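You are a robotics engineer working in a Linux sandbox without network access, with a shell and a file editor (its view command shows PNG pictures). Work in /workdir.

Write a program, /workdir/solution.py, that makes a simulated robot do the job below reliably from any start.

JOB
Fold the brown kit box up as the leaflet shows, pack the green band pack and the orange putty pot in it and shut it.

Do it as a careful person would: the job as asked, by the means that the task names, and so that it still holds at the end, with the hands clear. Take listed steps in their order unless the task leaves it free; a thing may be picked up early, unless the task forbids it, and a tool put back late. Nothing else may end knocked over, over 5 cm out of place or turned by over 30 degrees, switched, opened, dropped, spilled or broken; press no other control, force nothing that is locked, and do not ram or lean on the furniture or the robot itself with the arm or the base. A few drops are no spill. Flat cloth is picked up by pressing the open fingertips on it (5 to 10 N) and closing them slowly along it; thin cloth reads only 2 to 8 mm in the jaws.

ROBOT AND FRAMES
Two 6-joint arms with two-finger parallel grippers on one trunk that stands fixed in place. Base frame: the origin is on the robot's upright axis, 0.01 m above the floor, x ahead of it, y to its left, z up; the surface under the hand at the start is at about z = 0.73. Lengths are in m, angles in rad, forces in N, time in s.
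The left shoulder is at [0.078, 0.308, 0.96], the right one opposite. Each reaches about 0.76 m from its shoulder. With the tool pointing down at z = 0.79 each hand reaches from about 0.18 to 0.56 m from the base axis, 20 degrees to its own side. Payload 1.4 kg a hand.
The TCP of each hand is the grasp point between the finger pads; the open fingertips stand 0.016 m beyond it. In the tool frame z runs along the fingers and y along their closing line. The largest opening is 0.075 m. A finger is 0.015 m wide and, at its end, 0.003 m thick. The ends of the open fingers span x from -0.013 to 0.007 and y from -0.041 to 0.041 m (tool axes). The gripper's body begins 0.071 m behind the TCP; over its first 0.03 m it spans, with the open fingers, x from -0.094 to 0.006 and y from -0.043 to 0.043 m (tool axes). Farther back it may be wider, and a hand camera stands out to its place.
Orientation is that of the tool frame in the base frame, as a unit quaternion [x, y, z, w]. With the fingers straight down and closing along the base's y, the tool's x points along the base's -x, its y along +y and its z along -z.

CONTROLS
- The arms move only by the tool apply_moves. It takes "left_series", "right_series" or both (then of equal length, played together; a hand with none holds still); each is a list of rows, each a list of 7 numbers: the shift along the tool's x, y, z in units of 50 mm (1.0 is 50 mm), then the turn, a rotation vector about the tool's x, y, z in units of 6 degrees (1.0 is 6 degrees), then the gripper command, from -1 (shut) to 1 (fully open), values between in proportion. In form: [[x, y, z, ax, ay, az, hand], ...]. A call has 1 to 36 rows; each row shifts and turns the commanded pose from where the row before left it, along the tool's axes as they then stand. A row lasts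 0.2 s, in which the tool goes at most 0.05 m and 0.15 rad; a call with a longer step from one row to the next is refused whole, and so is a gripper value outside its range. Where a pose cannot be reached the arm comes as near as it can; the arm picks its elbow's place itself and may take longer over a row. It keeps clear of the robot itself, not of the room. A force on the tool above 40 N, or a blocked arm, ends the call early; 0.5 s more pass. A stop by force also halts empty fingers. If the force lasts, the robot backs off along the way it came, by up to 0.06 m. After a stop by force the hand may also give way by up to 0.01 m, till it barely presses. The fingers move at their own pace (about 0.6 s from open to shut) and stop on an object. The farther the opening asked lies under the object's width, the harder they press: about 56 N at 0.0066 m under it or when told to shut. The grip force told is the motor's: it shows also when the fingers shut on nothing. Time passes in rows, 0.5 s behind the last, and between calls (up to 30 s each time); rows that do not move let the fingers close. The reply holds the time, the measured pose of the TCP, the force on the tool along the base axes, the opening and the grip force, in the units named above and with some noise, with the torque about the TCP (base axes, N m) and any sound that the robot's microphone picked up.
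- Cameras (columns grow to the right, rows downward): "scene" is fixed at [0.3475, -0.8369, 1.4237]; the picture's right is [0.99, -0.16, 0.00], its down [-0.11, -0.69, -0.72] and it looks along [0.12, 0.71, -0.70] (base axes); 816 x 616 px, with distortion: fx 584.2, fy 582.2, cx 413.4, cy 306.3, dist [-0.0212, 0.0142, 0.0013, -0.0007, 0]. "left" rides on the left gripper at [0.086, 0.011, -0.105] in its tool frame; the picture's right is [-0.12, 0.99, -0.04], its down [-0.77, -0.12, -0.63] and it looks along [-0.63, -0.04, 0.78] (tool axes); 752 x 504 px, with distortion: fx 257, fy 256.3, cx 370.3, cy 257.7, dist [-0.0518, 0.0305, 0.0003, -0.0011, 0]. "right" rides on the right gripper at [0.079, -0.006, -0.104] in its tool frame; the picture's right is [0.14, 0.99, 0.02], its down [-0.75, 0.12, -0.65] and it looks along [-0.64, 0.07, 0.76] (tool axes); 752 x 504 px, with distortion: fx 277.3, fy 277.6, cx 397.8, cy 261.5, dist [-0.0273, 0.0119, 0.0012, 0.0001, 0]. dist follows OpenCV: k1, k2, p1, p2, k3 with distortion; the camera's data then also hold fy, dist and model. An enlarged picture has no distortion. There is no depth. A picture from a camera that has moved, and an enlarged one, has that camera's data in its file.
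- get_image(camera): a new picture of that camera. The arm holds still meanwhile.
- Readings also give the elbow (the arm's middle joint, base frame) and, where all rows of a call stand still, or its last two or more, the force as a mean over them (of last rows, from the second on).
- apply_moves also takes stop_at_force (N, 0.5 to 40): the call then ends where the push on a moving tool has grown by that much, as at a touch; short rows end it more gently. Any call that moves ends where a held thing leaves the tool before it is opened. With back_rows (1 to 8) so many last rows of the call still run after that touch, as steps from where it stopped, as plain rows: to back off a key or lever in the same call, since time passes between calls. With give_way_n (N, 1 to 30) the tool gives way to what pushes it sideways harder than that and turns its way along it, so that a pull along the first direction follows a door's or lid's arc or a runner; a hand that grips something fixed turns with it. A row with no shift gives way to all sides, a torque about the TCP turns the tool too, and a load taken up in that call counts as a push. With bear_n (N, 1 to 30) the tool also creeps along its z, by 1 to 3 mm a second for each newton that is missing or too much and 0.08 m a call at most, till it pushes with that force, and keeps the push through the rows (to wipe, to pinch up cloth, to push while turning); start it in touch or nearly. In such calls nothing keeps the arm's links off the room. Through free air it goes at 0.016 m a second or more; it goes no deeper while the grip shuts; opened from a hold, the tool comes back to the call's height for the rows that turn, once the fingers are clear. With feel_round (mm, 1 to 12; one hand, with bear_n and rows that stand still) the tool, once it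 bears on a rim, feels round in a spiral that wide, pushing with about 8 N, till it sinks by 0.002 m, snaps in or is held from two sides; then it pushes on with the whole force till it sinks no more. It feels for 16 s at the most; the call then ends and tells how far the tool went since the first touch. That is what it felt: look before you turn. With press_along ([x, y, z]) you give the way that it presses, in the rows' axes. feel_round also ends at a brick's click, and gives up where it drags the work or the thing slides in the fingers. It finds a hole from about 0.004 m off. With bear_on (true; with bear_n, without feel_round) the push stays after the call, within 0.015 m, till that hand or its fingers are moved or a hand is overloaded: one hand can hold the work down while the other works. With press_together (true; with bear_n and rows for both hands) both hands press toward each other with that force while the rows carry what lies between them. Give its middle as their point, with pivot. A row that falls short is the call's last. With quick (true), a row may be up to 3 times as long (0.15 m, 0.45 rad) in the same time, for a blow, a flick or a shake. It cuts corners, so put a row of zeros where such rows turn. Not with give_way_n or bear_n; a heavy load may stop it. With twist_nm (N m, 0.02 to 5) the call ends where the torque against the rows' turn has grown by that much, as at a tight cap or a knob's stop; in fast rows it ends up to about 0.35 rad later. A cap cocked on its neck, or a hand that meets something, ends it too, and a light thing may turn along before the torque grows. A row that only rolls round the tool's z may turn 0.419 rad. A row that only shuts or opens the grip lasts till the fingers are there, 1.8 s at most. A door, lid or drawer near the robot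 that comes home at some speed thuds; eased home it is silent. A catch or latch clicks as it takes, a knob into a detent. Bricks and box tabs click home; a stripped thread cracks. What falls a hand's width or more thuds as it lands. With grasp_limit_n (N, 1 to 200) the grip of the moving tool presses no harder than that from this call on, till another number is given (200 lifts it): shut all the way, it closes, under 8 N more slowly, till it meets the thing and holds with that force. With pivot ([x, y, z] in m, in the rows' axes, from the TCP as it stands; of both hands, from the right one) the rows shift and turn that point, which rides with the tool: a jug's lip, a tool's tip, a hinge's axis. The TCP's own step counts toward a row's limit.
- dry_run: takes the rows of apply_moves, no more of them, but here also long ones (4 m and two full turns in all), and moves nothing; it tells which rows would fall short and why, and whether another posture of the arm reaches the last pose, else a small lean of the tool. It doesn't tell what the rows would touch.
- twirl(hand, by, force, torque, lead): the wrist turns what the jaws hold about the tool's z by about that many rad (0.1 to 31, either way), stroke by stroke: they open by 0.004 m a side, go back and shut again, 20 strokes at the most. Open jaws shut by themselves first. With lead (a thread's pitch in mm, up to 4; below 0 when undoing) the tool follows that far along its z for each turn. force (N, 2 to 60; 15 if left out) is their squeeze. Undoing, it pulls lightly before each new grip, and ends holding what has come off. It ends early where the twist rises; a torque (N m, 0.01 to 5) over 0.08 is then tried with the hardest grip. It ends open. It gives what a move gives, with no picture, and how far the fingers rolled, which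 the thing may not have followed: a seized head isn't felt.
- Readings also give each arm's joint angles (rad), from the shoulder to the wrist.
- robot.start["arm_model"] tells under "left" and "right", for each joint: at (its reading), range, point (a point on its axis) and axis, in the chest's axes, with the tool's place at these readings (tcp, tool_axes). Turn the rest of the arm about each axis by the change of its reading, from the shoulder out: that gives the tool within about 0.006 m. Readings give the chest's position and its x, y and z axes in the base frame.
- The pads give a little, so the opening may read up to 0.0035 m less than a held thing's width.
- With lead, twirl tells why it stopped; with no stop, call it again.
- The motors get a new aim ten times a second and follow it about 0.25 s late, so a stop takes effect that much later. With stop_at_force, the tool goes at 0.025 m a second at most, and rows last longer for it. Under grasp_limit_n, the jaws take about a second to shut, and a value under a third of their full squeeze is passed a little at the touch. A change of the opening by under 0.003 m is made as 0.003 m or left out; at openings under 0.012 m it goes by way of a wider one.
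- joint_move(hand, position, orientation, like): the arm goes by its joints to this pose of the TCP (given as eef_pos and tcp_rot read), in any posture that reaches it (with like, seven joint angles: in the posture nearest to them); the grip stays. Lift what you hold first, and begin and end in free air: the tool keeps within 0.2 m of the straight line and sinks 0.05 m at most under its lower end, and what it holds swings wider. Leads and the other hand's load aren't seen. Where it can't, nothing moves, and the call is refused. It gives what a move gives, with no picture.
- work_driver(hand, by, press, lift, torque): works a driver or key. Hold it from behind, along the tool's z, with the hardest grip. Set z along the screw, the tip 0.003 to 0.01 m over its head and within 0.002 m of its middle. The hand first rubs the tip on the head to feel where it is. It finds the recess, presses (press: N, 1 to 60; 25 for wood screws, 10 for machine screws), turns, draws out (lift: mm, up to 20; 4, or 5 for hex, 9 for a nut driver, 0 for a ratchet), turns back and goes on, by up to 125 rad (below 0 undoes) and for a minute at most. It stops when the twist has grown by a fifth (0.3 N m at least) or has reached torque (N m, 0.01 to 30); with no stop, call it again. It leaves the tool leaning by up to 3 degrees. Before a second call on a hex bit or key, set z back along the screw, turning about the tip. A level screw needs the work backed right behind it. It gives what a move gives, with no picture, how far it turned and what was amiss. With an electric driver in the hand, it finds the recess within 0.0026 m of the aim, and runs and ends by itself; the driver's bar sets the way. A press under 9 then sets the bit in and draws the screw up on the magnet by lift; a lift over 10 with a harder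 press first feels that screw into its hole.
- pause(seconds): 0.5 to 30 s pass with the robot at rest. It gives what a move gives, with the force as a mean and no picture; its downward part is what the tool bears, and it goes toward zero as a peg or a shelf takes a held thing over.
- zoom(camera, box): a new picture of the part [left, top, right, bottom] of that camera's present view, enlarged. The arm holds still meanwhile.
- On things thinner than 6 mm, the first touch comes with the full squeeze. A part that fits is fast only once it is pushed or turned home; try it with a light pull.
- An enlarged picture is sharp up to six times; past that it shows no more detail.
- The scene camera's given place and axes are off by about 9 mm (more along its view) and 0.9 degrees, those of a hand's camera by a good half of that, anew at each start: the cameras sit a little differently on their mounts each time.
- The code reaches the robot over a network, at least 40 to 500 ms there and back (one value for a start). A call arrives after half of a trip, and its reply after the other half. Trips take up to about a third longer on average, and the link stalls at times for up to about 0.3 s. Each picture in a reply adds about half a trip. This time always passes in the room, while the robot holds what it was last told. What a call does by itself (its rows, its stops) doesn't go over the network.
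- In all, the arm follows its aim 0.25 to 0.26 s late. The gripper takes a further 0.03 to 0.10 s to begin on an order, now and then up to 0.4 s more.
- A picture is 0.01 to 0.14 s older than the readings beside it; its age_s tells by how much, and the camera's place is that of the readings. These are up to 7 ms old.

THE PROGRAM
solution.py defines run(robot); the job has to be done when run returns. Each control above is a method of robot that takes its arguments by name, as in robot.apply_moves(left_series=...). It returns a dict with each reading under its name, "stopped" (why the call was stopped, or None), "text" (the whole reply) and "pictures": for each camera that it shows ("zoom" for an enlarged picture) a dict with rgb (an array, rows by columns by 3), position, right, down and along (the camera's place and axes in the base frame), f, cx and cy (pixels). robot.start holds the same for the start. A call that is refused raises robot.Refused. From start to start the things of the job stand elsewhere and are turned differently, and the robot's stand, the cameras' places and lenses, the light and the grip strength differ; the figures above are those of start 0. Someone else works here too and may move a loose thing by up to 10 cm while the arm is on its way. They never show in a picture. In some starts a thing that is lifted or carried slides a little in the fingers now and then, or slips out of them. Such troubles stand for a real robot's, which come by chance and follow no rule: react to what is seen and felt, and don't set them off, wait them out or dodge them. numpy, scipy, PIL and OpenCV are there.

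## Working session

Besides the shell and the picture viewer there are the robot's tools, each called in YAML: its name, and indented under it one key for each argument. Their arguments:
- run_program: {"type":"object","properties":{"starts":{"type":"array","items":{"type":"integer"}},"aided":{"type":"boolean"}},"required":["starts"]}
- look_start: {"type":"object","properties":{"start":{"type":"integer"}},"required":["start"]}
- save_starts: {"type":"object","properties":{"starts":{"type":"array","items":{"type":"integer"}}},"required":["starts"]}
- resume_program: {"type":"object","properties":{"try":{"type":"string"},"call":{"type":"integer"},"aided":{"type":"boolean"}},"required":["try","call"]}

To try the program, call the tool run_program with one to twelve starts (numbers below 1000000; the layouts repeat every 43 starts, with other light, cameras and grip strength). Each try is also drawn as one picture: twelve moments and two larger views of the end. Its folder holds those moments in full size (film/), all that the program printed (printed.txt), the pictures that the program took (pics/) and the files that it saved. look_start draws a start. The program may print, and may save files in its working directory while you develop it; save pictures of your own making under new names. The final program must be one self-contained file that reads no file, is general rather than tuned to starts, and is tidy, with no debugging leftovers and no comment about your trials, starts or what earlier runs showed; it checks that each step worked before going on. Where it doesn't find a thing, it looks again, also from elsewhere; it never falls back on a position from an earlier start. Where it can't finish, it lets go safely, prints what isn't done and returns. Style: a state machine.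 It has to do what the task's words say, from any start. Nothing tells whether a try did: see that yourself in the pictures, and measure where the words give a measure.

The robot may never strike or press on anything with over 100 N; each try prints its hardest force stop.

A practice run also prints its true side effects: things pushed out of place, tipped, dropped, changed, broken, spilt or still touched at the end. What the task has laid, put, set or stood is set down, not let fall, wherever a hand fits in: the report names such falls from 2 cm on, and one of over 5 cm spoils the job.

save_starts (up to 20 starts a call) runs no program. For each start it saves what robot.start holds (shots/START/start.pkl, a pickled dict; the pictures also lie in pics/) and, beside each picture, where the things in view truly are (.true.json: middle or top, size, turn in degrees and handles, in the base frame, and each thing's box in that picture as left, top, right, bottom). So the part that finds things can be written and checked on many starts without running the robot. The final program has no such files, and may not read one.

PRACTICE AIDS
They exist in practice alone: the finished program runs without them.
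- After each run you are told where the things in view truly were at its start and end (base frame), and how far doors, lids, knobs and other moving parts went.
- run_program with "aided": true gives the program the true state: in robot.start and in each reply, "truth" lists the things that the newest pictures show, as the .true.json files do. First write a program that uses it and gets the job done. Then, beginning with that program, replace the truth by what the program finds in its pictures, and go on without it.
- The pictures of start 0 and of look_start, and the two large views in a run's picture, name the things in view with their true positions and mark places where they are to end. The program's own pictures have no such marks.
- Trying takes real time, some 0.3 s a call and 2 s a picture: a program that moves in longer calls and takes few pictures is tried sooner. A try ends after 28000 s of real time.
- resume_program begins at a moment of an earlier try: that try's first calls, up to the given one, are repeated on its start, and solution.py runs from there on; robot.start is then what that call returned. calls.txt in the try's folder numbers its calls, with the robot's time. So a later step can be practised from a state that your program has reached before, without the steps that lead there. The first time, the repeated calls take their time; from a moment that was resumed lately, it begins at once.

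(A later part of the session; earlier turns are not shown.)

```bash
cd /workdir && cat src/j_pack.py; diff old/src091/h_skills.py src/h_skills.py
```

```text
# ----------------------------------------------------------------------------
# Packing
# ----------------------------------------------------------------------------

STOWAGE = np.array([78, 65]) * MM
PINCH = 11 * MM


def stowed_by(item, place):
    """How far an item at this place in the box keeps from where wings and flap come down."""
    return STOWAGE - np.abs(apply(place, item.body)[:, :2]).max(0)


def straddle(lean, roll, gap):
    """The tool with its lowest fingertip on the ground and the middle of its pads over the origin."""
    rot = spin(Y, -lean) @ DOWN
    pose = frame(spin(X, roll)) @ tip_pose(rot[:, 2] * 9 * MM, rot, TIP - 4 * MM * X * (1 - abs(rot[2, 0])))
    return shifted(pose, -min(apply(pose, lowest_tip(rot, side * gap / 2))[2] for side in SIGNS) * Z)


class Take(Plan):
    """The jaws take an item by its sides, after it has been drawn aside; closing, they turn it square."""

    touching = ("flat",)

    def __init__(self, item, box, hand, end, aside, turn, lean, roll, along, slack):
        self.item, self.hand, self.aside, self.lean, self.along = item, hand, aside, lean, along
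        askew = 0 if item.round else abs(turn)
        self.gap = min(item.size[1] + slack + 0.55 * MM * askew, OPEN)
        self.local = frame(spin(Z, end), aside * Y) @ frame(spin(Z, turn), along * X) @ straddle(lean, roll, self.gap)
        points = apply(self.local, [TIP + side * self.gap / 2 * Y for side in (0, *SIGNS)])
        if aside:
            points = np.vstack([points, item.body + aside * Y])
        outside = (np.abs(apply(inverse(box) @ item.pose, points)) - PANELS["floor"].outline.max(0))[:, :2].max(1)
        self.spare = [(outside * np.sign(outside[0])).min() - (15 * MM if aside else 4 * MM)]
        self.cost = (lean ** 2 / 130 + roll ** 2 / 8 + askew ** 2 / 15 + 3.5 * abs(aside / MM) ** 0.5) * MM
        self.cost += 0.2 * (along / item.size[0]) ** 2 + 2 * (22 * MM - slack)
        self.text = f"Take {hand} {item.name[:5]} e{end:.0f} s{aside*1000:.0f} t{turn:.0f} l{lean:.0f} r{roll:.0f} a{along*1000:.0f} g{self.gap*1000:.0f}"

    def __repr__(self):
        return self.text

    def pose(self, up):
        return shifted(self.item.pose @ self.local, up * Z)

    def stands(self, box):
        return [(self.pose(up), self.gap, ()) for up in (3 * MM, 0.05)]


class Nudge(Plan):
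    """Shut fingertips feel for the top of a long item, hook behind it and draw it to where it can be taken."""

    touching, gap = ("flat",), SHUT

    def __init__(self, item, aside, hand, veer, turn, lean):
        self.hand, self.item, self.aside = hand, item, aside
        bearing = bearing_of(self.item.pose[:3, 3] - SHOULDER[hand]) + veer
        self.rot = attitude(bearing + turn, bearing + 180, lean)
        self.berth = (9 + 7 * np.tan(np.radians(lean))) * MM
        self.cost = (lean ** 2 / 130 + turn ** 2 / 400) * MM
        self.text = f"Nudge {hand} v{veer:.0f} t{turn:.0f} l{lean:.0f}"

    def __repr__(self):
        return self.text

    def pose(self, up, aside=0):
        return tip_pose(apply(self.item.pose, (0, aside, self.item.size[2] + up)), self.rot, lowest_tip(self.rot))

    def path(self):
        behind = -np.sign(self.aside) * (self.item.size[1] / 2 + self.berth)
        end = behind + self.aside + np.sign(self.aside) * 6 * MM
        return [self.pose(up * MM, aside) for up, aside in ((8, 0), (8, behind), (-12, behind), (-12, end), (40, end))]

    def stands(self, box):
        return [(pose, SHUT, ()) for pose in (self.pose(0.05), *self.path())]


class Flatten(Nudge):
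    """Shut fingertips bear on an item that lies propped up, and draw it off its prop."""

    def pose(self, up, aside=0):
        item = self.item
        body, normal = apply(item.pose, item.body), item.pose[:3, 2] * np.sign(item.pose[2, 2])
        middle = body.mean(0)
        top = min(item.size[2] / 2 / normal[2], body[:, 2].max() - middle[2])
        sunk = min(middle[2] + top - body[:, 2].min() - item.size[2], aside / 3)
        return tip_pose(middle + (top + up - sunk) * Z + aside * unit(normal * [1, 1, 0]), self.rot, lowest_tip(self.rot))

    def path(self):
        return [self.pose(up * MM, aside) for up, aside in ((-3, 0), (-3, self.aside), (50, self.aside))]


class Put(Plan):
    """Sets a held item down in the box; if the hand leans less than it did, the floor turns it level in the jaws."""

    def __init__(self, item, other, others, hand, taken, about, turn, x, y, lean, roll):
        self.item, self.hand, self.gap, self.tilt = item, hand, item.size[1] + 9 * MM, abs(lean - taken)
        self.place = frame(spin(Z, about + turn), (x, y, HALF_CARD))
        self.local = straddle(lean, roll, self.gap)
        fingers = apply(self.pose(IDENTITY, 0), hand_parts(round(self.gap, 3))[:2].reshape(-1, 3))
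        reach = (np.vstack([apply(self.place, item.body), fingers]) @ ROUND.T).max(0)
        apart = max(((apply(place, other.body) @ ROUND.T).min(0) - reach).max() for place in others)
        self.spare = np.r_[2 * stowed_by(item, self.place), apart - (8 * MM if other.packed is None else 0)]
        self.cost = (self.tilt ** 2 / 40 + roll ** 2 / 4) * MM
        self.text = f"Put {hand} {x*1000:.0f},{y*1000:.0f} y{about+turn:.0f} l{lean:.0f} r{roll:.0f} {self.spare*1000}"

    def __repr__(self):
        return self.text

    def pose(self, box, up):
        along = 0 if self.item.round else apply(self.item.grip, TIP - PINCH * Z)[0]
        return box @ self.place @ shifted(self.local, along * X + up * Z)

    def hover(self, box):
        return self.pose(box, 0.075 + 0.7 * self.item.size[0] * np.sin(np.radians(self.tilt)))

    def stands(self, box):
        return [(pose, self.gap, ()) for pose in (self.pose(box, 2 * MM), self.pose(box, 0.04), self.hover(box))]


class Packer(Hands):
    """Finds the items, takes them and sets them down in the box."""

    def __init__(self, robot):
        super().__init__(robot)
        self.items, self.map, self.taken = make_items(), None, None

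    @property
    def loose(self):
        return [item for item in self.items if item.packed is None]

    def sight(self, item, views):
        """Takes in where these views show an item lying; tells whether they do."""
        pose, share = max((item.find(self.belief, self.map, view) for view in views), key=lambda found: found[1])
        report_item(item, pose, share)
        if share > 0.6:
            if item.pose is not None and pose[:3, 0] @ item.pose[:3, 0] < 0:
                pose = pose @ frame(spin(Z, 180))
            item.pose, self.obstacles[item.name] = pose, apply(pose, item.bulk)
            place = inverse(self.belief.box) @ pose
            if self.locked and not item.fallen and stowed_by(item, place).min() > -4 * MM:
                item.packed = place
                del self.obstacles[item.name]
        return share > 0.6

    def seek(self, item):
        """Looks for an item where it was last seen, and then all over the table."""
        centre = self.belief.box[:3, 3]
        targets = [] if item.pose is None else [item.pose[:3, 3]]
        for target in targets + [centre + way for way in (0.15 * X, 0 * X, 0.12 * X - 0.15 * Y)]:
            for hand, turn in itertools.product(HANDS[::1 if target[1] > -0.05 else -1], (0, 45)):
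                with contextlib.suppress(NoRoom):
                    view = self.peer(hand, target, turn)
                    for other in self.loose:
                        if other is not item:
                            self.sight(other, [view])
                    if self.sight(item, [view]):
                        return
        raise Trouble("the %s is not to be seen" % item.name)

    def peer(self, hand, target, turn=0):
        self.park(OTHER[hand])
        self.travel(hand, self.viewpoint(hand, target, turn, 0, 0.13), OPEN)
        return self.picture(hand)

    def takes(self, item):
        found = []
        for hand in HANDS:
            way = (item.pose[:3, 3] - SHOULDER[hand])[:2]
            far = np.interp(np.linalg.norm(way), (0.5, 0.7), (0, 1))
            if item.round:
                choices, turn, along = [[bearing_of(way) - bearing_of(item.pose[:3, 0])], [0]], 100 - 75 * far, 9 * MM
            else:
                nearer = -np.sign(item.pose[0, 1])
                choices, turn, along = [(0, 180), np.array([0, 35, 85, 130, -40]) * MM * nearer], 22, 32 * MM
            found += self.families(Take, (item, self.belief.box, hand), choices,
                                   [(-turn, turn), (45 * far - 10, 55), (-10, 10), (-along, 0), (13 * MM, 22 * MM)])
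        return found

    def puts(self, take):
        other, = (each for each in self.items if each is not take.item)
        others = [other.packed] if other.packed is not None else other.berths
        return self.families(Put, (take.item, other, others, take.hand, take.lean), [(-90, -45, 0, 45, 90) * 2],
                             [(-25, 25), (-0.05, 0.05), (-0.038, 0.038), (-15, 35), (-8, 8)])

    def choose_for(self, item, families):
        """The best plan for handling an item, which does not count as being in the way itself."""
        obstacles = self.obstacles
        self.obstacles = {name: piece for name, piece in obstacles.items() if name != item.name}
        self.obstacles.update({other.name: apply(self.belief.box @ other.packed, other.body)
                               for other in self.items if other.packed is not None})
        try:
            return self.choose(families)[0]
        finally:
            self.obstacles = obstacles

    def way_to_fetch(self, item):
        """A plan that takes an item so that it can be put into the box, or first draws it aside for that."""
        def nudging(kind, aside):
            return self.choose_for(item, self.families(kind, (item, aside), [HANDS * 2], [(-40, 40), (-90, 90), (15, 60)]))

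        if item.propped:
            return nudging(Flatten, 0.035)
        take = self.choose_for(item, self.takes(item))
        item.grip = shifted(straddle(take.lean, 0, 0), take.along * X + 2 * MM * Z)
        self.choose_for(item, self.puts(take))
        return nudging(Nudge, take.aside) if take.aside else take

    def fetch(self, item):
        """Takes or nudges an item; plans anew where the hand, once over it, sees it lie elsewhere."""
        for _ in range(3):
            plan = self.way_to_fetch(item)
            hand, expected = plan.hand, plan.pose(0.05)
            self.park(OTHER[hand])
            self.travel(hand, expected, plan.gap)
            if not self.sight(item, [self.picture(hand)]):
                break
            if np.linalg.norm(apply(plan.pose(0.05), WRIST) - apply(expected, WRIST)) < 0.02:
                trim = (self.land(hand, plan.pose(0)) - plan.pose(0))[:3, 3]
                return self.nudge(plan, trim) if plan.aside else self.take(plan, trim)
        raise Trouble("the %s is no longer where it was" % item.name)

    def nudge(self, nudge, trim):
        self.move(nudge.hand, [shifted(pose, trim) for pose in nudge.path()], 0.006)

    def take(self, take, trim):
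        hand, item = take.hand, take.item
        self.move(hand, [shifted(take.pose(2.5 * MM), trim), SHUT, SHUT], 0.01, grasp_limit_n=14)
        self.where(hand)
        if not -6 * MM < self.gap(hand) - item.size[1] < 9 * MM:
            raise Trouble("the jaws have missed the %s" % item.name)
        self.taken = take
        del self.obstacles[item.name]
        self.move(hand, [take.pose(0.05)], 0.02)

    def carrying(self, hand):
        return bool(self.taken) and self.taken.hand == hand and self.gap(hand) > self.taken.item.size[1] / 2

    def carry(self, goal):
        hand, item = self.taken.hand, self.taken.item
        space = self.space(hand)
        space.load = apply(inverse(item.grip), block(*zip(item.body.min(0) - 8 * MM, item.body.max(0) + 8 * MM)))[None]
        self.move(hand, space.route(self.aim(hand), goal, self.gap(hand)), 0.03)
        self.anchor(hand)

    def check_grip(self):
        """Sees how the item now sits in the jaws, and where the box is below it."""
        hand, item = self.taken.hand, self.taken.item
        view = self.picture(hand)
        camera, (rays, plain) = self.belief.camera(view)[0], item.rays(view)
        if not self.carrying(hand):
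            raise Trouble("the %s has slipped out of the jaws" % item.name)
        pose = self.pose(hand) @ inverse(item.grip)
        own = unit(rays) @ unit(apply(inverse(camera), pose[:3, 3])) > 0.8
        if own.any():
            seen, share = item.fit(camera, rays[own], plain[own], [pose], (0.012, 0.001, 0.004, 0.02, 0.15, 0.02))
            log('in hand', round(share, 2), (inverse(pose) @ seen)[:3, 3] * 1000, np.degrees(rotvec((inverse(pose) @ seen)[:3, :3])))
            pose = seen if share > 0.3 else pose
        item.grip = inverse(pose) @ self.pose(hand)
        view.hide([apply(inverse(camera) @ pose, item.body[::5])])
        self.take_in([view], {})

    def put(self):
        hand, item, belief = self.taken.hand, self.taken.item, self.belief
        put, = self.choose(self.puts(self.taken))
        self.carry(put.hover(belief.box))
        self.check_grip()
        trim = self.settle(hand, put.hover(belief.box))
        self.set_down(shifted(put.pose(belief.box, 0), trim), put.gap, 0.075)
        item.pose = belief.box @ put.place
        if not self.sight(item, [self.picture(hand)]):
            self.seek(item)

    def set_down(self, pose, gap, lift):
        hand = self.taken.hand
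        self.move(hand, [shifted(pose, 1.5 * MM * Z)], 0.01, stop_at_force=GUARD)
        self.where(hand)
        self.taken.item.fallen, self.taken = not self.carrying(hand), None
        self.move(hand, [gap, gap, gap, shifted(pose, lift * Z)], 0.015)


class Rehearsal(Packer):
    """Plans a step, up to its first move, for the box at a stand; notes the plans and their room."""

    def __init__(self, hands, stand, step):
        vars(self).update(vars(hands), belief=copy.deepcopy(hands.belief), stand=stand, plans=[], room=np.inf)
        self.elsewhere = (stand != hands.belief.stand).any()
        if self.elsewhere:
            self.hold = None
            self.belief.expect_box(*stand, MM, 1)
        with contextlib.suppress(Trouble):
            step(self)

    def choose(self, *search):
        room, plans = roomiest(*search)
        self.room = min(self.room, room)
        self.plans.append(plans)
        return plans or self.travel()

    @property
    def strain(self):
        return sum(plan.cost for plans in self.plans for plan in plans or ()) - 20 * min(self.room, ENOUGH)

    def travel(self, *_):
        raise Trouble("a rehearsal makes no moves")

    move = travel
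56c56
<     def holds(self, area, force, folds, kind=Hold):
---
>     def holds(self, area, force, folds, boxes=None):
64c64
<             found += self.families(kind, (hand, force, folds), [], bounds)
---
>             found += self.families(Hold, (hand, force, folds), [], bounds, boxes)
192c192
<         stroke = self.take_places(self.pushes(Push, stages, hinges, keys, depth), spots, 24)
---
>         stroke = self.take_places(self.pushes(Push, stages, hinges, keys, depth), spots, 24, folds_at(hinges, keys, peak))
366a367,371
>             if self.clicked or again == 2:
>                 clear = shifted(self.pose(other), -16 * MM * belief.box[:3, 1])
>                 self.move(other, [self.pose(other), shifted(clear, 2 * MM * Z), shifted(clear, chock.rise * Z)], 0.008)
>                 self.where(hand, other)
>                 fine(self,hand,*FRONT)
370,371c375
<                 break
<         self.move(other, [self.pose(other), shifted(chock.hover(belief.box)[0], -8 * MM * belief.box[:3, 1])], 0.008)
---
>                 return
412c416
<         self.move("left", [clamp.pose, SHUT, SHUT], 0.012, grasp_limit_n=8)
---
>         self.move("left", [clamp.pose, SHUT, SHUT], 0.012, grasp_limit_n=6)
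495a500,514
> 
>     def drag(self, stand):
>         """Slides the flat blank to another stand under pressing fingertips."""
>         belief, goal = self.belief, self.belief.box_at(stand)
>         self.lift_off()
>         hold, = self.choose(self.holds(((-10, 25), (-50, -20)), 10, (), [belief.box, goal]))
>         self.hold_down(hold)
>         hand, way = hold.hand, (goal - belief.box)[:3, 3] * [1, 1, 0]
>         self.move(hand, [pressing(hand, shifted(hold.pose, share * way), hold.force * (0.4 * unit(way) - Z), hold.tip)
>                          for share in np.linspace(0, 1, 4)], 0.008)
>         self.where(hand)
>         x, y, _ = belief.box[:3, 3] + apply(self.pose(hand) - hold.pose, hold.tip)
>         self.lift_off()
>         belief.expect_box(x, y, belief.yaw, 10 * MM, 5)
>         self.look(hand, "scene")
```

```bash
cd /workdir && cat src/a_geom.py src/b_box.py src/e_room.py src/f_rig.py
```

```text
import collections
import contextlib
import copy
import functools
import itertools
import math
import re

import cv2
import numpy as np
from scipy.optimize import least_squares
from scipy.spatial.transform import Rotation

# ----------------------------------------------------------------------------
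# Geometry
# ----------------------------------------------------------------------------

MM = 0.001
X, Y, Z = np.eye(3)
IDENTITY = np.eye(4)


def frame(rot=None, pos=(0, 0, 0)):
    out = IDENTITY.copy()
    if rot is not None:
        out[:3, :3] = rot
    out[:3, 3] = pos
    return out


def rodrigues(vec):
    return cv2.Rodrigues(np.asarray(vec, float))[0]


def rotvec(rot):
    return Rotation.from_matrix(rot).as_rotvec()


def spin(axis, degrees):
    return rodrigues(np.asarray(axis, float) * np.radians(degrees))


def cross(a, b):
    return a[..., [1, 2, 0]] * b[..., [2, 0, 1]] - a[..., [2, 0, 1]] * b[..., [1, 2, 0]]


def pivot(point, axis):
    """The constant, cosine and sine terms of a turn about an axis through a point."""
    full, quarter, half = (frame(rot, point - rot @ point) for rot in (spin(axis, a) for a in (0, 90, 180)))
    return np.stack([full + half, full - half, 2 * quarter - full - half], -1) / 2


def turned(terms, radians):
    return terms @ (1.0, math.cos(radians), math.sin(radians))


def inverse(pose):
    return frame(pose[:3, :3].T, -pose[:3, :3].T @ pose[:3, 3])


def apply(pose, points):
    return np.asarray(points, float) @ pose[:3, :3].T + pose[:3, 3]


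def unit(vec):
    return vec / (np.linalg.norm(vec, axis=-1, keepdims=True) + 1e-12)


def heading(degrees):
    return np.array([np.cos(np.radians(degrees)), np.sin(np.radians(degrees)), 0.0])


def bearing_of(way):
    return np.degrees(np.arctan2(way[1], way[0]))


def shifted(pose, way):
    return frame(pose[:3, :3], pose[:3, 3] + way)


def blend(a, b, share):
    rot = a[:3, :3] @ rodrigues(rotvec(a[:3, :3].T @ b[:3, :3]) * share)
    return frame(rot, a[:3, 3] + (b[:3, 3] - a[:3, 3]) * share)


# ----------------------------------------------------------------------------
# The arms
# ----------------------------------------------------------------------------

HANDS = ("left", "right")
DOWN = np.diag([-1.0, 1.0, -1.0])
TIP = np.array([0.001, 0.0, 0.016])
SHOULDER = {"left": np.array([0.06, 0.3, 0.96]), "right": np.array([0.06, -0.3, 0.96])}
JOINT_POINTS = np.array([[0, 0, 0], [0.02, 0, 0], [0.02, 0, 0.264], [0.265, 0, 0.324],
                         [0.339, 0, 0.324], [0.339, 0, 0.324]])
JOINT_AXES = np.array([Z, Y, Y, Y, Z, X])
JOINT_PIVOTS = [pivot(*joint) for joint in zip(JOINT_POINTS, JOINT_AXES)]
JOINT_LOW = np.array([-2.58, -1.536, -1.0, -1.536, -1.536, -2.059])
JOINT_HIGH = np.array([2.58, 2.059, 1.483, 1.536, 1.536, 2.059])
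JOINT_USUAL = np.array([0, 0.5, 0.2, 0.7, 0, 0])
TOOL_AT_ZERO = frame(np.array([-Z, Y, X]).T, (0.5053, 0, 0.28))
WRIST = np.array([-0.044, 0, -0.1663])


def attitude(yaw, lean_to=0.0, lean=0.0):
    """Fingers down and turned by yaw, then the hand leant towards the heading lean_to."""
    return spin(heading(lean_to + 90), lean) @ spin(Z, yaw) @ DOWN


def tip_pose(point, rot, tip=TIP):
    return frame(rot, np.asarray(point, float) - rot @ tip)


def lowest_tip(rot, y=0.0):
    """The point across a fingertip's flat end that meets the table first."""
    return np.array([0.0015 - 0.0055 * np.clip(rot[2, 0] * 20, -1, 1), y, TIP[2]])


def link_frames(hand, joints):
    out, pose = [], frame(None, SHOULDER[hand])
    for terms, angle in zip(JOINT_PIVOTS, joints):
        pose = pose @ turned(terms, angle)
        out.append(pose)
    return np.array(out)


def joint_lines(links):
    """A point on each joint's axis, and its direction."""
    points, axes = (np.einsum("nij,nj->ni", links[:, :3, :3], v) for v in (JOINT_POINTS, JOINT_AXES))
    return points + links[:, :3, 3], axes


def forward(hand, joints):
    return link_frames(hand, joints)[-1] @ TOOL_AT_ZERO


def solve_joints(hand, pose):
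    """The joint angles for a tool pose, and by how much the arm could stretch further."""
    wrist = apply(pose, WRIST) - SHOULDER[hand]
    yaw = np.arctan2(wrist[1], wrist[0])
    rot = rodrigues(-yaw * Z) @ pose[:3, :3] @ TOOL_AT_ZERO[:3, :3].T
    pitch = np.arctan2(-rot[2, 0], rot[0, 0])
    swing = np.arcsin(np.clip(rot[1, 0], -1, 1))
    roll = np.arctan2(-rot[1, 2], rot[1, 1])
    out = np.hypot(*wrist[:2]) - 0.02 - 0.074 * np.cos(pitch)
    up = wrist[2] + 0.074 * np.sin(pitch)
    upper, fore, span = 0.264, np.hypot(0.245, 0.06), np.hypot(out, up)
    cosine = (span ** 2 - upper ** 2 - fore ** 2) / (2 * upper * fore)
    bend = np.arccos(np.clip(cosine, -1, 1))
    shoulder = np.arctan2(out, up) - np.arctan2(fore * np.sin(bend), upper + fore * np.cos(bend))
    elbow = bend - np.arctan2(0.245, 0.06)
    joints = np.array([yaw, shoulder, elbow, pitch - shoulder - elbow, swing, roll])
    return joints, upper + fore - 0.004 - span


def within_reach(hand, pose):
    joints, stretch = solve_joints(hand, pose)
    allowed = np.clip(joints, JOINT_LOW + 0.02, JOINT_HIGH - 0.02)
    return pose if stretch > 0 and (allowed == joints).all() else forward(hand, allowed)


def block(xs, ys, zs):
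    return np.array([(x, y, z) for x in xs for y in ys for z in zs], float)


@functools.lru_cache(200)
def hand_parts(gap):
    """Convex pieces of a hand in its tool frame: the fingers from their tips, body and camera."""
    levels = [(16, -4, 3), (-9, -27, 7.5), (-33, -50, 17), (-54, -92, 22), (-63, -92, 22)]
    parts = [np.vstack([block((back, 7), (0, sign * thick), (z,)) * MM + sign * gap / 2 * Y
                        for z, back, thick in pair])
             for pair in zip(levels, levels[1:]) for sign in (-1, 1)]
    parts.append(block((-94, 7), (-45, 45), (-63, -88)) * MM)
    for first in (0, 45):
        parts.append(np.array([heading(a) * 30 + (-44, 0, z)
                               for a in range(first, 360, 90) for z in (-88, -195)]) * MM)
    parts.append(block((-20, 80), (-12, 12), (-112, -126)) * MM)
    parts.append(np.array([(x, y, z) for y in (-22, 22) for x, z in
                           ((70, -116), (91, -95), (112, -116), (91, -137))]) * MM)
    return np.array(parts)


LINK_PARTS = [(1, block((-15, 55), (-35, 35), (20, 300)) * MM),
              (2, block((-15, 90), (-45, 45), (230, 355)) * MM),
              (2, block((60, 295), (-30, 30), (295, 353)) * MM),
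              (3, block((237, 345), (-35, 35), (296, 375)) * MM),
              (3, block((309, 369), (-30, 30), (355, 415)) * MM)]
LINK_MASSES = [(1, 1.5, (0.02, 0, 0.13)), (2, 1.0, (0.14, 0, 0.32)), (3, 0.47, (0.32, 0, 0.38)),
               (4, 0.4, (0.34, 0, 0.33)), (5, 0.6, (0.42, 0, 0.32))]


def arm_parts(hand, pose, gap, joints=None):
    links = link_frames(hand, solve_joints(hand, pose)[0] if joints is None else joints)
    return np.concatenate([apply(pose, hand_parts(gap)), [apply(links[i], p) for i, p in LINK_PARTS]])


def weight_torques(hand, joints):
    links = link_frames(hand, joints)
    points, axes = joint_lines(links)
    torques = np.zeros(6)
    for index, mass, centre in LINK_MASSES:
        lever = apply(links[index], centre) - points
        moment = 9.8 * mass * (lever[:, 0] * axes[:, 1] - lever[:, 1] * axes[:, 0])
        torques[:index + 1] += moment[:index + 1]
    return torques


PLATFORM = ((-0.1, 0.185), (-0.46, 0.46), (0.845, 0.895))
JOINT_STIFFNESS = np.array([290.0, 290, 270, 9.2, 9.2, 9.2])


def pressing(hand, pose, force, point=TIP):
    """The command under which the soft arm, held at this pose, pushes with this force."""
    joints = solve_joints(hand, pose)[0]
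    links = link_frames(hand, joints)
    points, axes = joint_lines(links)
    torques = cross(axes, apply(pose, point) - points) @ force
    return forward(hand, joints + torques / JOINT_STIFFNESS) @ inverse(links[-1] @ TOOL_AT_ZERO) @ pose


# ----------------------------------------------------------------------------
# The box: origin in the middle of its floor, y to the front wall, x to the far side
# ----------------------------------------------------------------------------

HALF_CARD = 1.5 * MM


class Panel:
    """A stiff panel of the blank: its hinge and its outline, in mm, as the blank lies flat."""

    def __init__(self, parent, hinge, outward, outline):
        self.parent = parent
        self.outward = np.asarray(outward, float)
        self.hinge = self.outward * hinge * MM
        self.axis = np.cross(self.outward, Z)
        points = np.array([(x, y, 0.0) for x, y in outline]) * MM
        area = np.cross(points, np.roll(points, -1, 0))[:, 2].sum()
        self.outline = points if area > 0 else points[::-1]
        self.length = ((points - self.hinge) @ self.outward).max()
        self.slab = block(*zip(points.min(0) - HALF_CARD * Z, points.max(0) + HALF_CARD * Z))
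        self.hinge = self.hinge + self.axis * (self.slab.mean(0) @ self.axis)
        self.pivot = pivot(self.hinge, self.axis)

    def spot(self, out, along=0.0, up=0.0):
        """The point so far out from the hinge's middle, along the hinge and above the card's middle."""
        return self.hinge + out * self.outward + along * self.axis + up * Z


def make_panels():
    def mirrored(half):
        return half + [(-x, y) for x, y in half[::-1]]

    def flipped(points, sx, sy=1):
        return [(sx * x, sy * y) for x, y in points]

    side = [(91.5, -78), (143.2, -78), (143.2, 78), (91.5, 78)]
    ear = [(94.6, 78), (141.5, 78), (141.5, 117), (131.4, 137), (94.6, 137)]
    wing = [(87.2, -140.7), (93.3, -140.9), (103.5, -147.5), (116, -161), (124.6, -174.7),
            (132.5, -190), (132.5, -263.5), (87.2, -281.5)]
    panels = {
        "floor": Panel(None, 0, Y, mirrored([(91.5, -81.5), (91.5, 81.5)])),
        "front": Panel("floor", 81.5, Y, mirrored([(91.3, 81.5), (91.3, 134.5)])),
        "rim": Panel("front", 134.5, Y, mirrored([(87.6, 134.5), (87.6, 141.4)])),
        "inner": Panel("rim", 141.4, Y, mirrored([(87.6, 141.4), (84.5, 189.8)])),
        "back": Panel("floor", 81.5, -Y, mirrored([(91.3, -81.5), (91.3, -134.6)])),
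        "lid": Panel("back", 134.6, -Y, mirrored([(87.2, -134.6), (87.2, -287.3)])),
        "flap": Panel("lid", 287.3, -Y, mirrored([(83.3, -287.3), (71.3, -333)])),
    }
    for name, sx in (("near", -1), ("far", 1)):
        panels[name] = Panel("floor", 91.5, sx * X, flipped(side, sx))
        panels[name + " front ear"] = Panel(name, 78, Y, flipped(ear, sx))
        panels[name + " back ear"] = Panel(name, 78, -Y, flipped(ear, sx, -1))
        panels[name + " wing"] = Panel("lid", 87.2, sx * X, flipped(wing, sx))
    return panels


PANELS = make_panels()
HINGES = [name for name in PANELS if name != "floor"]


def panel_frame(name, angles):
    """The move from a panel's place in the flat blank to its folded place."""
    if name == "floor":
        return IDENTITY
    panel = PANELS[name]
    return panel_frame(panel.parent, angles) @ turned(panel.pivot, math.radians(angles.get(name, 0.0)))


def panel_frames(angles):
    return {name: panel_frame(name, angles) for name in PANELS}


def outlines(angles):
    return [apply(pose, PANELS[name].outline) for name, pose in panel_frames(angles).items()]


# ----------------------------------------------------------------------------
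# Room to move
# ----------------------------------------------------------------------------

DIRECTIONS = np.array([heading(137.5 * i) * np.sqrt(1 - z * z) + z * Z
                       for i, z in enumerate(np.linspace(0.005, 0.995, 90))] + [X, Y, Z])
AMPLE, ENOUGH, TIGHT, HOPELESS = 20 * MM, 3 * MM, -4.5 * MM, -60 * MM
PADDING = np.repeat([7 * MM, 14 * MM], [len(hand_parts(0.0)), len(LINK_PARTS)])
MOST_STRAIN = 0.12
FINGER_PARTS = 6
ASIDE = [heading(bearing) * distance for distance in (0.04, 0.08, 0.13) for bearing in range(0, 360, 45)]
CHANCE = np.random.default_rng(0)


class Trouble(Exception):
    """A step did not work."""


class NoRoom(Trouble):
    """A step cannot be made where things now stand."""


class Unseen(Trouble):
    """The pictures do not show what they should."""


def extents(parts, directions):
    along = parts.transpose(1, 0, 2).astype(np.float32) @ directions
    return along.min(0), along.max(0)


def distances(these, those):
    """The gaps between two sets of convex pieces that are given by their extents."""
    return np.maximum(these[0][:, None] - those[1], those[0] - these[1][:, None]).max(2)


class Space:
    """What one arm has to keep clear of: the box, and convex pieces with the distances to be kept."""

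    def __init__(self, hand, offsets, box, angles, pieces, touching):
        self.hand, self.offsets, self.box, self.angles, self.touching = hand, offsets, box, angles, touching
        faces = [unit(np.cross(piece[1] - piece[0], Z)) for piece, _ in pieces if np.ptp(piece[:, :2]) > 1]
        self.directions = np.vstack([DIRECTIONS, box[:3, :2].T, *faces]).T.astype(np.float32)
        self.pieces = np.concatenate([extents(piece[None], self.directions) for piece, _ in pieces], 1)
        self.needs = np.array([np.broadcast_to(need, 2) for _, need in pieces]).T
        self.load = np.zeros((0, 8, 3))
        self.folded = functools.lru_cache(50)(self.fold)

    def fold(self, changes):
        """The extents of all pieces with the box so folded, and the distances that each arm part keeps."""
        frames = panel_frames({**self.angles, **dict(changes)})
        slabs = np.array([apply(self.box @ frames[name], panel.slab) for name, panel in PANELS.items()])
        fingers = [-1 if name in self.touching or pose[2, 2] > 0.99 > 100 * pose[2, 3] else 5 * MM
                   for name, pose in frames.items()]
        needs = np.c_[[fingers, [4 * MM] * len(PANELS)], self.needs]
        others = len(hand_parts(0.0)) + len(LINK_PARTS) + len(self.load) - FINGER_PARTS
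        return (np.concatenate([extents(slabs, self.directions), self.pieces], 1),
                np.repeat(needs, (FINGER_PARTS, others), 0))

    def reach(self, pose):
        """The joints for a pose, and their margins to the limits, counted like distances."""
        joints, stretch = solve_joints(self.hand, pose)
        both = np.array([joints, joints + self.offsets])
        margins = np.minimum(both - JOINT_LOW, JOINT_HIGH - both).min(0)
        return joints, np.append(margins * 0.1, stretch) - 5 * MM

    def rooms(self, pose, gap, angles=()):
        """The spare distances of the arm at this pose: to its limits, to the table and to each piece."""
        joints, margins = self.reach(pose)
        parts = np.concatenate([arm_parts(self.hand, pose, round(gap, 3), joints), apply(pose, self.load)])
        pieces, needs = self.folded(tuple(dict(angles).items()))
        self.last = distances(extents(parts, self.directions), pieces) - needs
        return np.r_[margins, parts[4:, :, 2].min() - self.box[2, 3] - 6 * MM, self.last.min(0)]

    def room(self, pose, gap):
        return self.rooms(pose, gap).min()

    def sweep(self, corners):
< truncated lines 375-443 >
...type(np.float32), len(self.poses))[:, None]
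        return low - padding, high + padding


class Team:
    """An option for one hand, or one for each hand."""

    def __init__(self, options, pair_cost=None):
        self.options, self.pair_cost = options, pair_cost
        self.plans = [option.plan for option in options]
        self.shares = np.concatenate([option.shares for option in options])
        rooms, costs = [option.rooms for option in options], [plan.cost for plan in self.plans]
        if len(options) == 2:
            apart = distances(*(option.extents for option in options)).min(1)
            rooms.append(apart.reshape(len(options[0].poses), -1).min(1))
            costs.append(pair_cost(*self.plans) if pair_cost else 0)
        rooms = np.concatenate(rooms)
        self.room = rooms.min()
        self.misfit = np.r_[0.08 * np.maximum(1 - rooms / AMPLE, 0) ** 2, np.sqrt(np.add(costs, MM))]
        self.cost = self.misfit @ self.misfit

    def changed(self, change):
        changes = np.split(change, [len(self.options[0].shares)])
        return Team([Option(option.family, option.shares + part) if part.any() else option
                     for option, part in zip(self.options, changes)], self.pair_cost)

    def improved(self, steps):
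        """The team after some damped Gauss-Newton steps."""
        if not steps or not len(self.shares):
            return self
        nudges = np.where(self.shares < 0.5, 0.01, -0.01)
        slopes = np.array([self.changed(nudge).misfit - self.misfit for nudge in np.diag(nudges)]).T / nudges
        slopes[:, (self.shares % 1 == 0) & (self.misfit @ slopes * nudges > 0)] = 0
        for damping in (1, 8, 60, 400):
            normal = slopes.T @ slopes + damping * self.cost * np.eye(len(nudges))
            better = self.changed(-np.linalg.solve(normal, self.misfit @ slopes))
            if better.cost < 0.99 * self.cost:
                return better.improved(steps - 1)
        return self


def cheapest(teams, count):
    return sorted(teams, key=lambda team: team.cost)[:count]


def best_teams(firsts, seconds=(), pair_cost=None):
    """Searches families of options, for one hand or for two, for the most room at the least cost."""
    def draw(families, count, kept, steps):
        for family in families:
            drawn = CHANCE.normal(0.5, 0.3, (count if family[1] else 1, len(family[1])))
            for team in cheapest([Team([Option(family, shares)]) for shares in drawn], kept):
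                if team.room > HOPELESS:
                    yield team.improved(steps)

    teams = [team for team in draw(firsts, 14, 2, 2) if team.room > HOPELESS / 3]
    if teams and seconds:
        teams = [Team(first.options + second.options, pair_cost) for second in draw(seconds, 120, 12, 1)
                 for first in teams if first.plans[0].hand != second.plans[0].hand]
    for kept, steps in ((10, 1), (4, 3), (2, 10)):
        teams = [team.improved(steps) for team in cheapest(teams, kept)]
    return teams


def roomiest(*search):
    """The room of the best team, and its plans."""
    teams = []
    for earlier in range(3):
        teams = cheapest(teams + best_teams(*search), 1)
        if teams and teams[0].room > ENOUGH - earlier * 2.5 * MM:
            break
    log_team(teams)
    return (teams[0].room, teams[0].plans) if teams else (HOPELESS, None)


# ----------------------------------------------------------------------------
# Moving and looking
# ----------------------------------------------------------------------------

OPEN, SHUT = 0.075, 0.0
GUARD = 22
OTHER = {"left": "right", "right": "left"}


class Rig:
    """Drives the robot in true base-frame poses, and keeps the belief up to date."""

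    def __init__(self, robot):
        self.robot = robot
        self.reply = robot.start
        self.belief = Belief(robot.start)
        self.scene = View("scene", robot.start["pictures"]["scene"])
        self.command = {hand: self.read(hand) for hand in HANDS}
        self.opening = {hand: self.gap(hand) for hand in HANDS}
        self.adrift = set()
        self.clicked = False
        self.locked = ()
        self.obstacles = {}
        self.hold = None
        self.expected = {}

    def call(self, control, **arguments):
        reply = getattr(self.robot, control)(**arguments)
        if "left_eef_pos" in reply:
            self.reply = reply
            self.clicked |= bool(re.search("heard:.*click", reply["text"]))
        return reply

    def read(self, hand):
        return frame(Rotation.from_quat(self.reply[hand + "_tcp_rot"]).as_matrix(),
                     self.reply[hand + "_eef_pos"])

    def gap(self, hand):
        return self.reply[hand + "_finger_gap"]

    def pose(self, hand):
        return self.belief.true_pose(hand, self.read(hand))

    def aim(self, hand):
        return self.belief.true_pose(hand, self.command[hand])

    def lag(self, hand):
        """How far the fingertips are from where they are told to be."""
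        return apply(self.read(hand), TIP) - apply(self.command[hand], TIP)

    def rows(self, goals, step):
        """Cuts goals into rows: the goal's number, and for each hand its read pose and opening."""
        now, rows = {hand: (self.command[hand], self.opening[hand]) for hand in goals[0]}, []
        for number, goal in enumerate(goals):
            ends, count = dict(now), 1
            for hand, end in goal.items():
                pose, opening = now[hand]
                if np.isscalar(end):
                    now[hand] = ends[hand] = pose, end
                    continue
                end, wanted = end if isinstance(end, tuple) else (end, opening)
                ends[hand] = within_reach(hand, self.belief.read_pose(hand, end)), wanted
                way = inverse(pose) @ ends[hand][0]
                turn = np.linalg.norm(rotvec(way[:3, :3])) / min(0.145, 12 * step)
                count = max(count, int(max(np.linalg.norm(way[:3, 3]) / step, turn,
                                           abs(wanted - opening) / step)) + 1)
            for share in np.arange(1, count + 1) / count:
                rows.append((number, {hand: (blend(pose, ends[hand][0], share), opening + (ends[hand][1] - opening) * share)
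                                      for hand, (pose, opening) in now.items()}))
            now = ends
        return rows

    def move_together(self, goals, step=0.045, **options):
        """Takes the hands through goals; each gives a hand a pose, an opening, or both."""
        rows = self.rows(goals, step)
        for first in range(0, len(rows), 36):
            series = {hand + "_series": [] for hand in goals[0]}
            for _, row in rows[first:first + 36]:
                for hand, (pose, opening) in row.items():
                    way = inverse(self.command[hand]) @ pose
                    series[hand + "_series"].append([float(v) for v in (
                        *(way[:3, 3] / 0.05), *(np.degrees(rotvec(way[:3, :3])) / 6),
                        np.clip(2 * opening / OPEN - 1, -1, 1))])
                    self.command[hand], self.opening[hand] = pose, opening
            reply = self.call("apply_moves", **series, **options)
            if reply["stopped"] or "out of reach" in reply["text"]:
                for hand in HANDS if reply["stopped"] else goals[0]:
                    self.command[hand] = self.read(hand)
                    self.adrift.add(hand)
                released = re.search(r"row (\d+).*left the tool", reply["text"])
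                if not released:
                    raise Trouble("a move was cut short")
                number, row = rows[:first + int(released[1])][-1]
                self.opening.update({hand: opening for hand, (_, opening) in row.items()})
                self.move_together(goals[number:], step, **options)
                return

    def move(self, hand, path, step=0.045, **options):
        self.move_together([{hand: goal} for goal in path], step, **options)

    @property
    def table(self):
        return self.belief.box[2, 3] - HALF_CARD

    def space(self, hand, touching=(), alone=False, box=None):
        """The space for an arm: beside the other one as it stands, or alone."""
        other = OTHER[hand]
        pieces = [(block(*PLATFORM), 10 * MM),
                  *((piece, (-1, -0.025) if name[0] in touching else 0) for name, piece in self.obstacles.items())]
        if not alone:
            pieces += zip(arm_parts(other, self.pose(other), self.gap(other)), 2 * PADDING)
        offsets = solve_joints(hand, self.read(hand))[0] - solve_joints(hand, self.pose(hand))[0]
        return Space(hand, offsets, self.belief.box if box is None else box, self.belief.angles, pieces, touching)

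    def travel(self, hand, goal, gap):
        if np.linalg.norm((self.aim(hand) - goal) * (0.1, 0.1, 0.1, 1)) > 0.08:
            self.belief.loosen_arm(hand)
        route = self.space(hand).route(self.aim(hand), goal, gap)
        self.opening[hand] = gap
        self.move(hand, route, grasp_limit_n=200)
        self.anchor(hand)

    def anchor(self, hand):
        """A stop leaves the commanded pose only roughly known; a move by the joints, in free air, sets it anew."""
        if hand in self.adrift:
            pose = self.command[hand]
            with contextlib.suppress(self.robot.Refused):
                if not self.call("joint_move", hand=hand, position=pose[:3, 3].tolist(),
                                 orientation=Rotation.from_matrix(pose[:3, :3]).as_quat().tolist(),
                                 like=list(self.reply[hand + "_joint angles"]))["stopped"]:
                    self.adrift.remove(hand)

    def park(self, hand):
        goal = forward(hand, PARKED[hand])
        if np.abs(self.aim(hand) - goal).max() > 0.02:
            self.travel(hand, goal, self.opening[hand])

    def settle(self, hand, pose, step=0.015):
        """Goes to a pose in free air and makes up for the arm's lag; gives the amount made up."""
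        self.move(hand, [pose], step, stop_at_force=GUARD)
        trim = -0.7 * np.clip(self.lag(hand), -4 * MM, 4 * MM)
        self.move(hand, [shifted(pose, trim)], step)
        return trim

    def bearing(self, hand):
        return self.reply[hand + "_ft_force"][2]

    def land(self, hand, pose):
        """Lowers the fingertips at this pose till they touch; gives the command that just takes them there."""
        trim = self.settle(hand, shifted(pose, 6 * MM * Z)) * [1, 1, 0]
        free = np.clip(self.lag(hand)[2], 2 * MM, 5 * MM)
        for depth in np.arange(1, 19, 1.7) * MM:
            self.move(hand, [shifted(pose, trim - depth * Z)], 0.004)
            lag = self.lag(hand)[2]
            if self.bearing(hand) > (6 if lag > 3 * MM else 8) or lag > free + 6 * MM:
                self.where(hand)
                return shifted(pose, trim + (apply(self.pose(hand), TIP) - apply(pose, TIP)) * Z)
        raise Trouble("the fingertips met nothing")

    def felt_height(self, hand, tip, height, tolerance=7 * MM):
        """Takes in that this point of the tool touches at this height in the box's frame."""
        point = apply(self.pose(hand), tip)
        slopes = np.r_[Z, np.cross(point, Z)] @ self.belief.tool_slopes(hand, self.read(hand))
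        slopes[self.belief.part["box"]] -= np.r_[Z, np.cross(point - self.belief.box[:3, 3], Z)]
        miss = height - apply(inverse(self.belief.box), point)[2] - 0.07 * MM * self.bearing(hand)
        log('felt', round(miss * 1000, 1))
        if abs(miss) > tolerance:
            raise Trouble("the fingertips came down on something else")
        self.belief.measure(slopes, miss, 0.4 * MM)

    def picture(self, name):
        """A hand camera's picture, or the scene camera's enlarged round the box; arms masked."""
        if name == "scene":
            frames = panel_frames(self.belief.angles)
            corners = np.vstack([apply(frames[n], panel.outline) for n, panel in PANELS.items()])
            camera = self.belief.camera(self.scene)[0]
            pixels = self.scene.pixels(apply(inverse(camera) @ self.belief.box, corners))
            low = np.clip(pixels.min(0) - 35, 0, self.scene.size - 60)
            high = np.clip(pixels.max(0) + 35, 60, self.scene.size)
            reply = self.call("zoom", camera=name, box=[int(v) for v in (*low, *high)])
            view = View(name, reply["pictures"]["zoom"])
        else:
            view = View(name, self.call("get_image", camera=name)["pictures"][name])
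        self.mask_robot(view)
        return view

    def mask_robot(self, view):
        parts = [block(*PLATFORM)]
        for hand in HANDS:
            links, own = self.belief.links(hand, self.read(hand)), hand_parts(self.gap(hand))
            parts += [apply(self.pose(hand), p) for p in (own[:-2] if hand == view.name else own)]
            parts += [apply(links[index], p) for index, p in LINK_PARTS]
        to_camera = inverse(self.belief.camera(view)[0])
        view.hide([apply(to_camera, part) for part in parts])

    def overview(self):
        view = View("scene", self.call("get_image", camera="scene")["pictures"]["scene"])
        self.mask_robot(view)
        return view

    def look(self, *names):
        """Brings the belief up to date, with the folds that the last stroke is expected to have left."""
        self.take_in([self.picture(name) for name in names], self.expected)

    def take_in(self, views, folds, upset=False):
        """Fits the box to these views; where it is not as believed, doubts the arms, its place and its folds in turn."""
        angles = self.belief.angles
        raised = [name for name in HINGES if name not in self.locked and max(angles[name], angles.get(PANELS[name].parent, 0)) > 5]
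        unsure = [name for name in HINGES if self.belief.doubt(name) > 8 and name not in folds]
        for name in raised if folds else ():
            self.belief.expect(name, angles[name], max(self.belief.doubt(name), 2.5))
        best = search_folds(self.belief, views, folds)
        if best.share < 0.7:
            bent = copy.deepcopy(self.belief)
            for hand in {view.name for view in views} & {*HANDS}:
                bent.loosen_arm(hand, 3.5)
            fit = search_folds(bent, views, folds)
            best = fit if fit.share > best.share + 0.08 and fit.found > best.found else best
        if best.share < 0.6:
            moved = copy.deepcopy(self.belief)
            locate_box(moved, [*views, self.overview()], np.arange(-48, 49, 4), folds)
            best = max(best, search_folds(moved, views, folds), key=lambda fit: fit.score)
        best = search_knocks(best, views, unsure + (raised if best.share < 0.6 or upset else []))
        report(self.belief, views, folds, best.share, best.belief)
        if best.share < 0.45:
            raise Unseen("the box does not look as expected")
        self.belief.mean, self.belief.cov, self.expected = best.belief.mean, best.belief.cov, {}
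```

```bash
cd /workdir && cat exp/harness.py; cat tmp/s1.py | head -30; cat tmp/s3.py; cat S B FK
```

```text
import pickle, os, time, traceback, copy, base64
np.set_printoptions(precision=1,suppress=True,linewidth=200)
VERB=1;SHOW=None
_log=open('log.txt','w');_N=[0];_T={}
def log(*a): print(f'#{_N[0]}',*a,file=_log,flush=True)
_NAMES={'right side':'near','left side':'far','back wall':'back','front wall':'front','wall top':'rim','inner wall':'inner','lid':'lid','lid flap':'flap','right lid wing':'near wing','left lid wing':'far wing','right back ear':'near back ear','left back ear':'far back ear','right front ear':'near front ear','left front ear':'far front ear','brown kit box':'B'}
def _short(n): return ''.join(w[0] for w in n.split()) if ' ' in n else n
_S={}
def _new(n,v):
    if abs(_S.get(n,0)-v)>2: _S[n]=v;return True
def _truth(r):
    T={}
    for t in r.get('truth') or []:
        n=t['name'].replace('brown kit box ','');T[_NAMES.get(n,n)]=t
    return T
_call=Rig.call
def call(self,control,**a):
    r=_call(self,control,**a);_N[0]+=1
    if control in('get_image','zoom'): _T.update(_truth(r))
    elif control!='dry_run':
        ex=[l for l in r['text'].split('\n') if not l.startswith(('stops so','left_','right_','time_s','chest','left joints','right joints'))]
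        if ex or r['stopped']: log('TEXT',r['stopped'],ex)
    return r
Rig.call=call
def where(self,*hands):
    Bi=inverse(self.belief.box)
    for h in hands: log(f't{self.reply["time_s"]}',h,'tip',apply(Bi@self.pose(h),TIP)*1000,'lag',Bi[:3,:3]@self.lag(h)*1000,'F',Bi[:3,:3]@self.reply[h+'_ft_force'],'gap',round(self.gap(h)*1000,1),self.reply[h+'_gripper_force'],'tilt',np.degrees((Bi@self.pose(h))[:2,2]*-1))
Rig.where=where
def _vget(self):
    d={k:v for k,v in self.__dict__.items() if k not in('smooth','debug','rgb','hidden','contrast')}
    d['jpg']=cv2.imencode('.jpg',self.rgb,[cv2.IMWRITE_JPEG_QUALITY,96,cv2.IMWRITE_JPEG_SAMPLING_FACTOR,cv2.IMWRITE_JPEG_SAMPLING_FACTOR_444])[1];d['hid']=cv2.imencode('.png',self.hidden)[1];return d
def _vset(d):
    v=View.__new__(View);d=dict(d);v.rgb=cv2.imdecode(d.pop('jpg'),1);v.hidden=cv2.imdecode(d.pop('hid'),0);v.__dict__.update(d);v.smooth=cv2.GaussianBlur(v.rgb.astype(np.float32),(0,0),0.8)+8;return v
def report(belief,views,folds,share,found):
    pickle.dump(dict(belief=copy.deepcopy(belief.__dict__),views=[_vget(v) for v in views],truth=dict(_T),folds=folds),open(f'fit{_N[0]:03d}.pkl','wb'))
    A=found.angles
    s=' '.join(f"{_short(n)}={A[n]:.0f}"+(f"~{found.doubt(n):.0f}" if found.doubt(n)>3 else '')+(f"/{_T[n]['now']:.0f}" if n in _T else '') for n in HINGES if n in folds or n in _T and abs(A[n]-_T[n]['now'])>4)
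    b=_T.get('B')
    log('fit',''.join(v.name[0] for v in views),f'{share:.2f}',(found.box[:2,3]*1000).round(0),f'{found.yaw:.0f}',*(['d',((found.box[:3,3]-b['centre'])*1000).round(0),round((found.yaw-b['yaw'])%360-180),f"tilt{b['tilt']}" if b['tilt'] else ''] if b else []),s,*_moved())
    _T.clear()
def _moved():
    t=_T.get('blue shorts')
    if t:
        c=np.array(t['centre'][:2])*1000;_S.setdefault('sh0',c)
        if np.abs(c-_S.setdefault('sh',c)).max()>4: _S['sh']=c;yield f"SHORTS {c-_S['sh0']}"
def report_item(item,pose,share):
    t=_T.get(item.name)
    if pose is not None: log('item',item.name[:5],round(share,2),(pose[:3,3]*1000).round(),round(bearing_of(pose[:3,0])),*([np.array(t['centre'])*1000,t['yaw'],t.get('tilt')] if t else []))
def checkpoint(g,state):
    g.state=state and state.__name__;g.__dict__.pop('survey',0);save(g,g.state)
    if g.state==globals().get('UNTIL',0): raise SystemExit
class _P(pickle.Pickler):
    def persistent_id(s,o):
        if o is _ROBOT[0]: return ('robot',)
        if isinstance(o,View): return ('view',_vget(o))
        if isinstance(o,type) and globals().get(o.__name__) is o and o.__module__==__name__: return ('cls',o.__name__)
class _U(pickle.Unpickler):
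    def persistent_load(s,p): return _ROBOT[0] if p[0]=='robot' else _vset(p[1]) if p[0]=='view' else globals()[p[1]]
_ROBOT=[None]
def save(obj,tag=''):
    with open(f'ck{_N[0]:03d}.pkl','wb') as f: _P(f).dump((obj,_N[0]))
    log('CK',tag,f't{obj.reply["time_s"]:.0f}')
def restore(robot,path):
    _ROBOT[0]=robot;obj,_N[0]=_U(open('/workdir/runs/'+path,'rb')).load();return obj
def run(robot):
    _ROBOT[0]=robot
    try: main(robot)
    except SystemExit: pass
    except Exception: log(traceback.format_exc())
def main(robot):
    if 'FAKE' in globals() or not CK: g=Job(robot)
    else:
        g=restore(robot,CK);g.call('pause',seconds=.5);g.survey=getattr(g,g.state)
    g.run()
def ang(g,*cams):
    if not VERB: return
    for c in cams: g.call('get_image',camera=c)
    s=' '.join(f"{_short(n)}={_T[n]['now']:.1f}" for n in HINGES if n in _T and _new(n,_T[n]['now']));_T.clear();log(f't{g.reply["time_s"]}',s)
def fine(g,cam,*names):
    g.call('get_image',camera=cam);log('A',*(f"{_short(n)}={_T[n]['now']:.0f}" for n in names or FRONT+('near','far') if n in _T));_T.clear()
_REH=[0];_ri=Rehearsal.__init__
def _rinit(*a):
    _REH[0]=1
    try: _ri(*a)
    finally: _REH[0]=0
Rehearsal.__init__=_rinit
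def log_team(teams):
    if not _REH[0] or 'FAKE' in globals() and teams and teams[0].room<0: log('rehearsed' if _REH[0] else 'roomiest', *(teams and (round(teams[0].room * 1000, 1), round(teams[0].cost * 1000), *teams[0].plans, *[why(o) for o in teams[0].options if teams[0].room < 0])))
def why(o):
    out=[]
    for k,(sp,pose,gap,an,*c) in enumerate(o.family[2](o.plan)):
        r=sp.rooms(pose,gap,an).min();i,j=np.unravel_index(sp.last.argmin(),sp.last.shape);q,m=sp.reach(pose);m=m.min();mc=min([sp.reach(x)[1].min()+.004 for x in c]+[1])
        if min(r,mc)<.003: out.append(f"{k}:{min(r,mc)*1000:.0f} "+('cmd' if mc<r else f'q{np.degrees(q).round()}' if m<=r else f"p{i}-{(list(PANELS)+list('P0123456789abcdefghijklmnopqrstuvwxyz'*9))[j]}" if sp.last.min()<=r else 'table'))
    return out
def upgrade(b):
    if 'left play' not in b.part:
        n=len(b.mean);b.mean=np.r_[b.mean,np.zeros(12)];c=np.zeros((n+12,)*2);c[:n,:n]=b.cov;c[n:,n:]=np.eye(12)*1e-8;b.cov=c
        b.part['left play']=n+np.arange(6);b.part['right play']=n+6+np.arange(6)
    return b
_restore=restore
def restore(*a):
    g=_restore(*a);upgrade(g.belief);return g
exec(open('dev.py').read())
_h=open('exp/harness.py').read();exec(_h[_h.index('def why'):_h.index('def upgrade')])
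def log_team(teams):
    print('  ',*(teams and (round(teams[0].room * 1000, 1), round(teams[0].cost * 1000), *teams[0].plans, *[why(o) for o in teams[0].options if teams[0].room < 0.003])),end='')
for f in sys.argv[1:]:
    g=loadck('runs/'+f);b=g.belief
    print(f,b.stand,[round(b.angles[n]) for n in COVER],round(bearing_of(g.map.fence[0])))
    for d in (.21,.23):
        st=b.stand+(0,g.map.before_fence(b.box[:3,3])-d,0)
        Rehearsal(g,st,Hands.shut_lid);print(' crowd',g.crowding(st,(0,0)).max().round(3))
exec(open('tmp/s1.py').read().split('for f in sys')[0])
for f in ('090_start48/ck081.pkl','090_start52/ck085.pkl'):
    g=loadck('runs/'+f);b=g.belief
    print(f,b.stand,g.walls,{k:(np.round(v[:,:2].min(0),2),np.round(v.max(0),3)) for k,v in g.obstacles.items()})
    x,y,_=apply(inverse(b.box),g.covered).T;print(x.min(),x.max(),y.min(),y.max())
    st=b.stand+0.06*heading(b.yaw+90)
    for walls in (g.walls,):
        Rehearsal(g,b.stand,lambda h:h.draw_out(walls,g.covered,st));print()
#!/usr/bin/env python3
"""one summary per start of a run"""
import sys,glob,re
for d in sorted(glob.glob(f'/workdir/runs/{sys.argv[1]}_*'),key=lambda s:int(s.split('start')[1])):
    L=open(d+'/log.txt').read().split('\n');st=None;out=[];n=0
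    for l in L:
        m=re.match(r'#(\d+) CK (\w+)',l)
        if m and m[2]!=st: out.append(f'{m[2]}@{m[1]}');st=m[2]
        if 'TROUBLE' in l: out.append('['+l.replace('TROUBLE ','').replace('the ','')[:45]+']')
        if 'Error' in l: out.append(l[:90])
    print(d.split('start')[1],' '.join(out),open(d+'/printed.txt').read().strip()[:150])
#!/bin/bash
# brief log
./L "$@" | grep -v -E "lowered|felt| stand |runs/" | sed -E 's/ d \[([^]]*)\] (-?[0-9]+)/ \1 \2/; s/TEXT stopped.*left the tool.*/released/; s/\(the readings.*//' | cut -c1-${W:-120}
#!/bin/bash
(timeout 570 python3 fake.py $@ 2>&1 | tail -50 | sed -E 's/(shifts[0-9]+) .*/\1/' | cut -c1-200); for s in $@; do grep -E "planned|stand" tmp/fake$s/log.txt | sed -E 's/ +/ /g' | awk '/stand/{n++; r=$(NF-1); if(r>b||n==1)b=r} /planned/{if(n&&(b<3||n>1))printf "%s-%s-%s:%d(%d) ",$3,substr($4,1,1),$5,b,n; n=0} END{print ""}'; done
```

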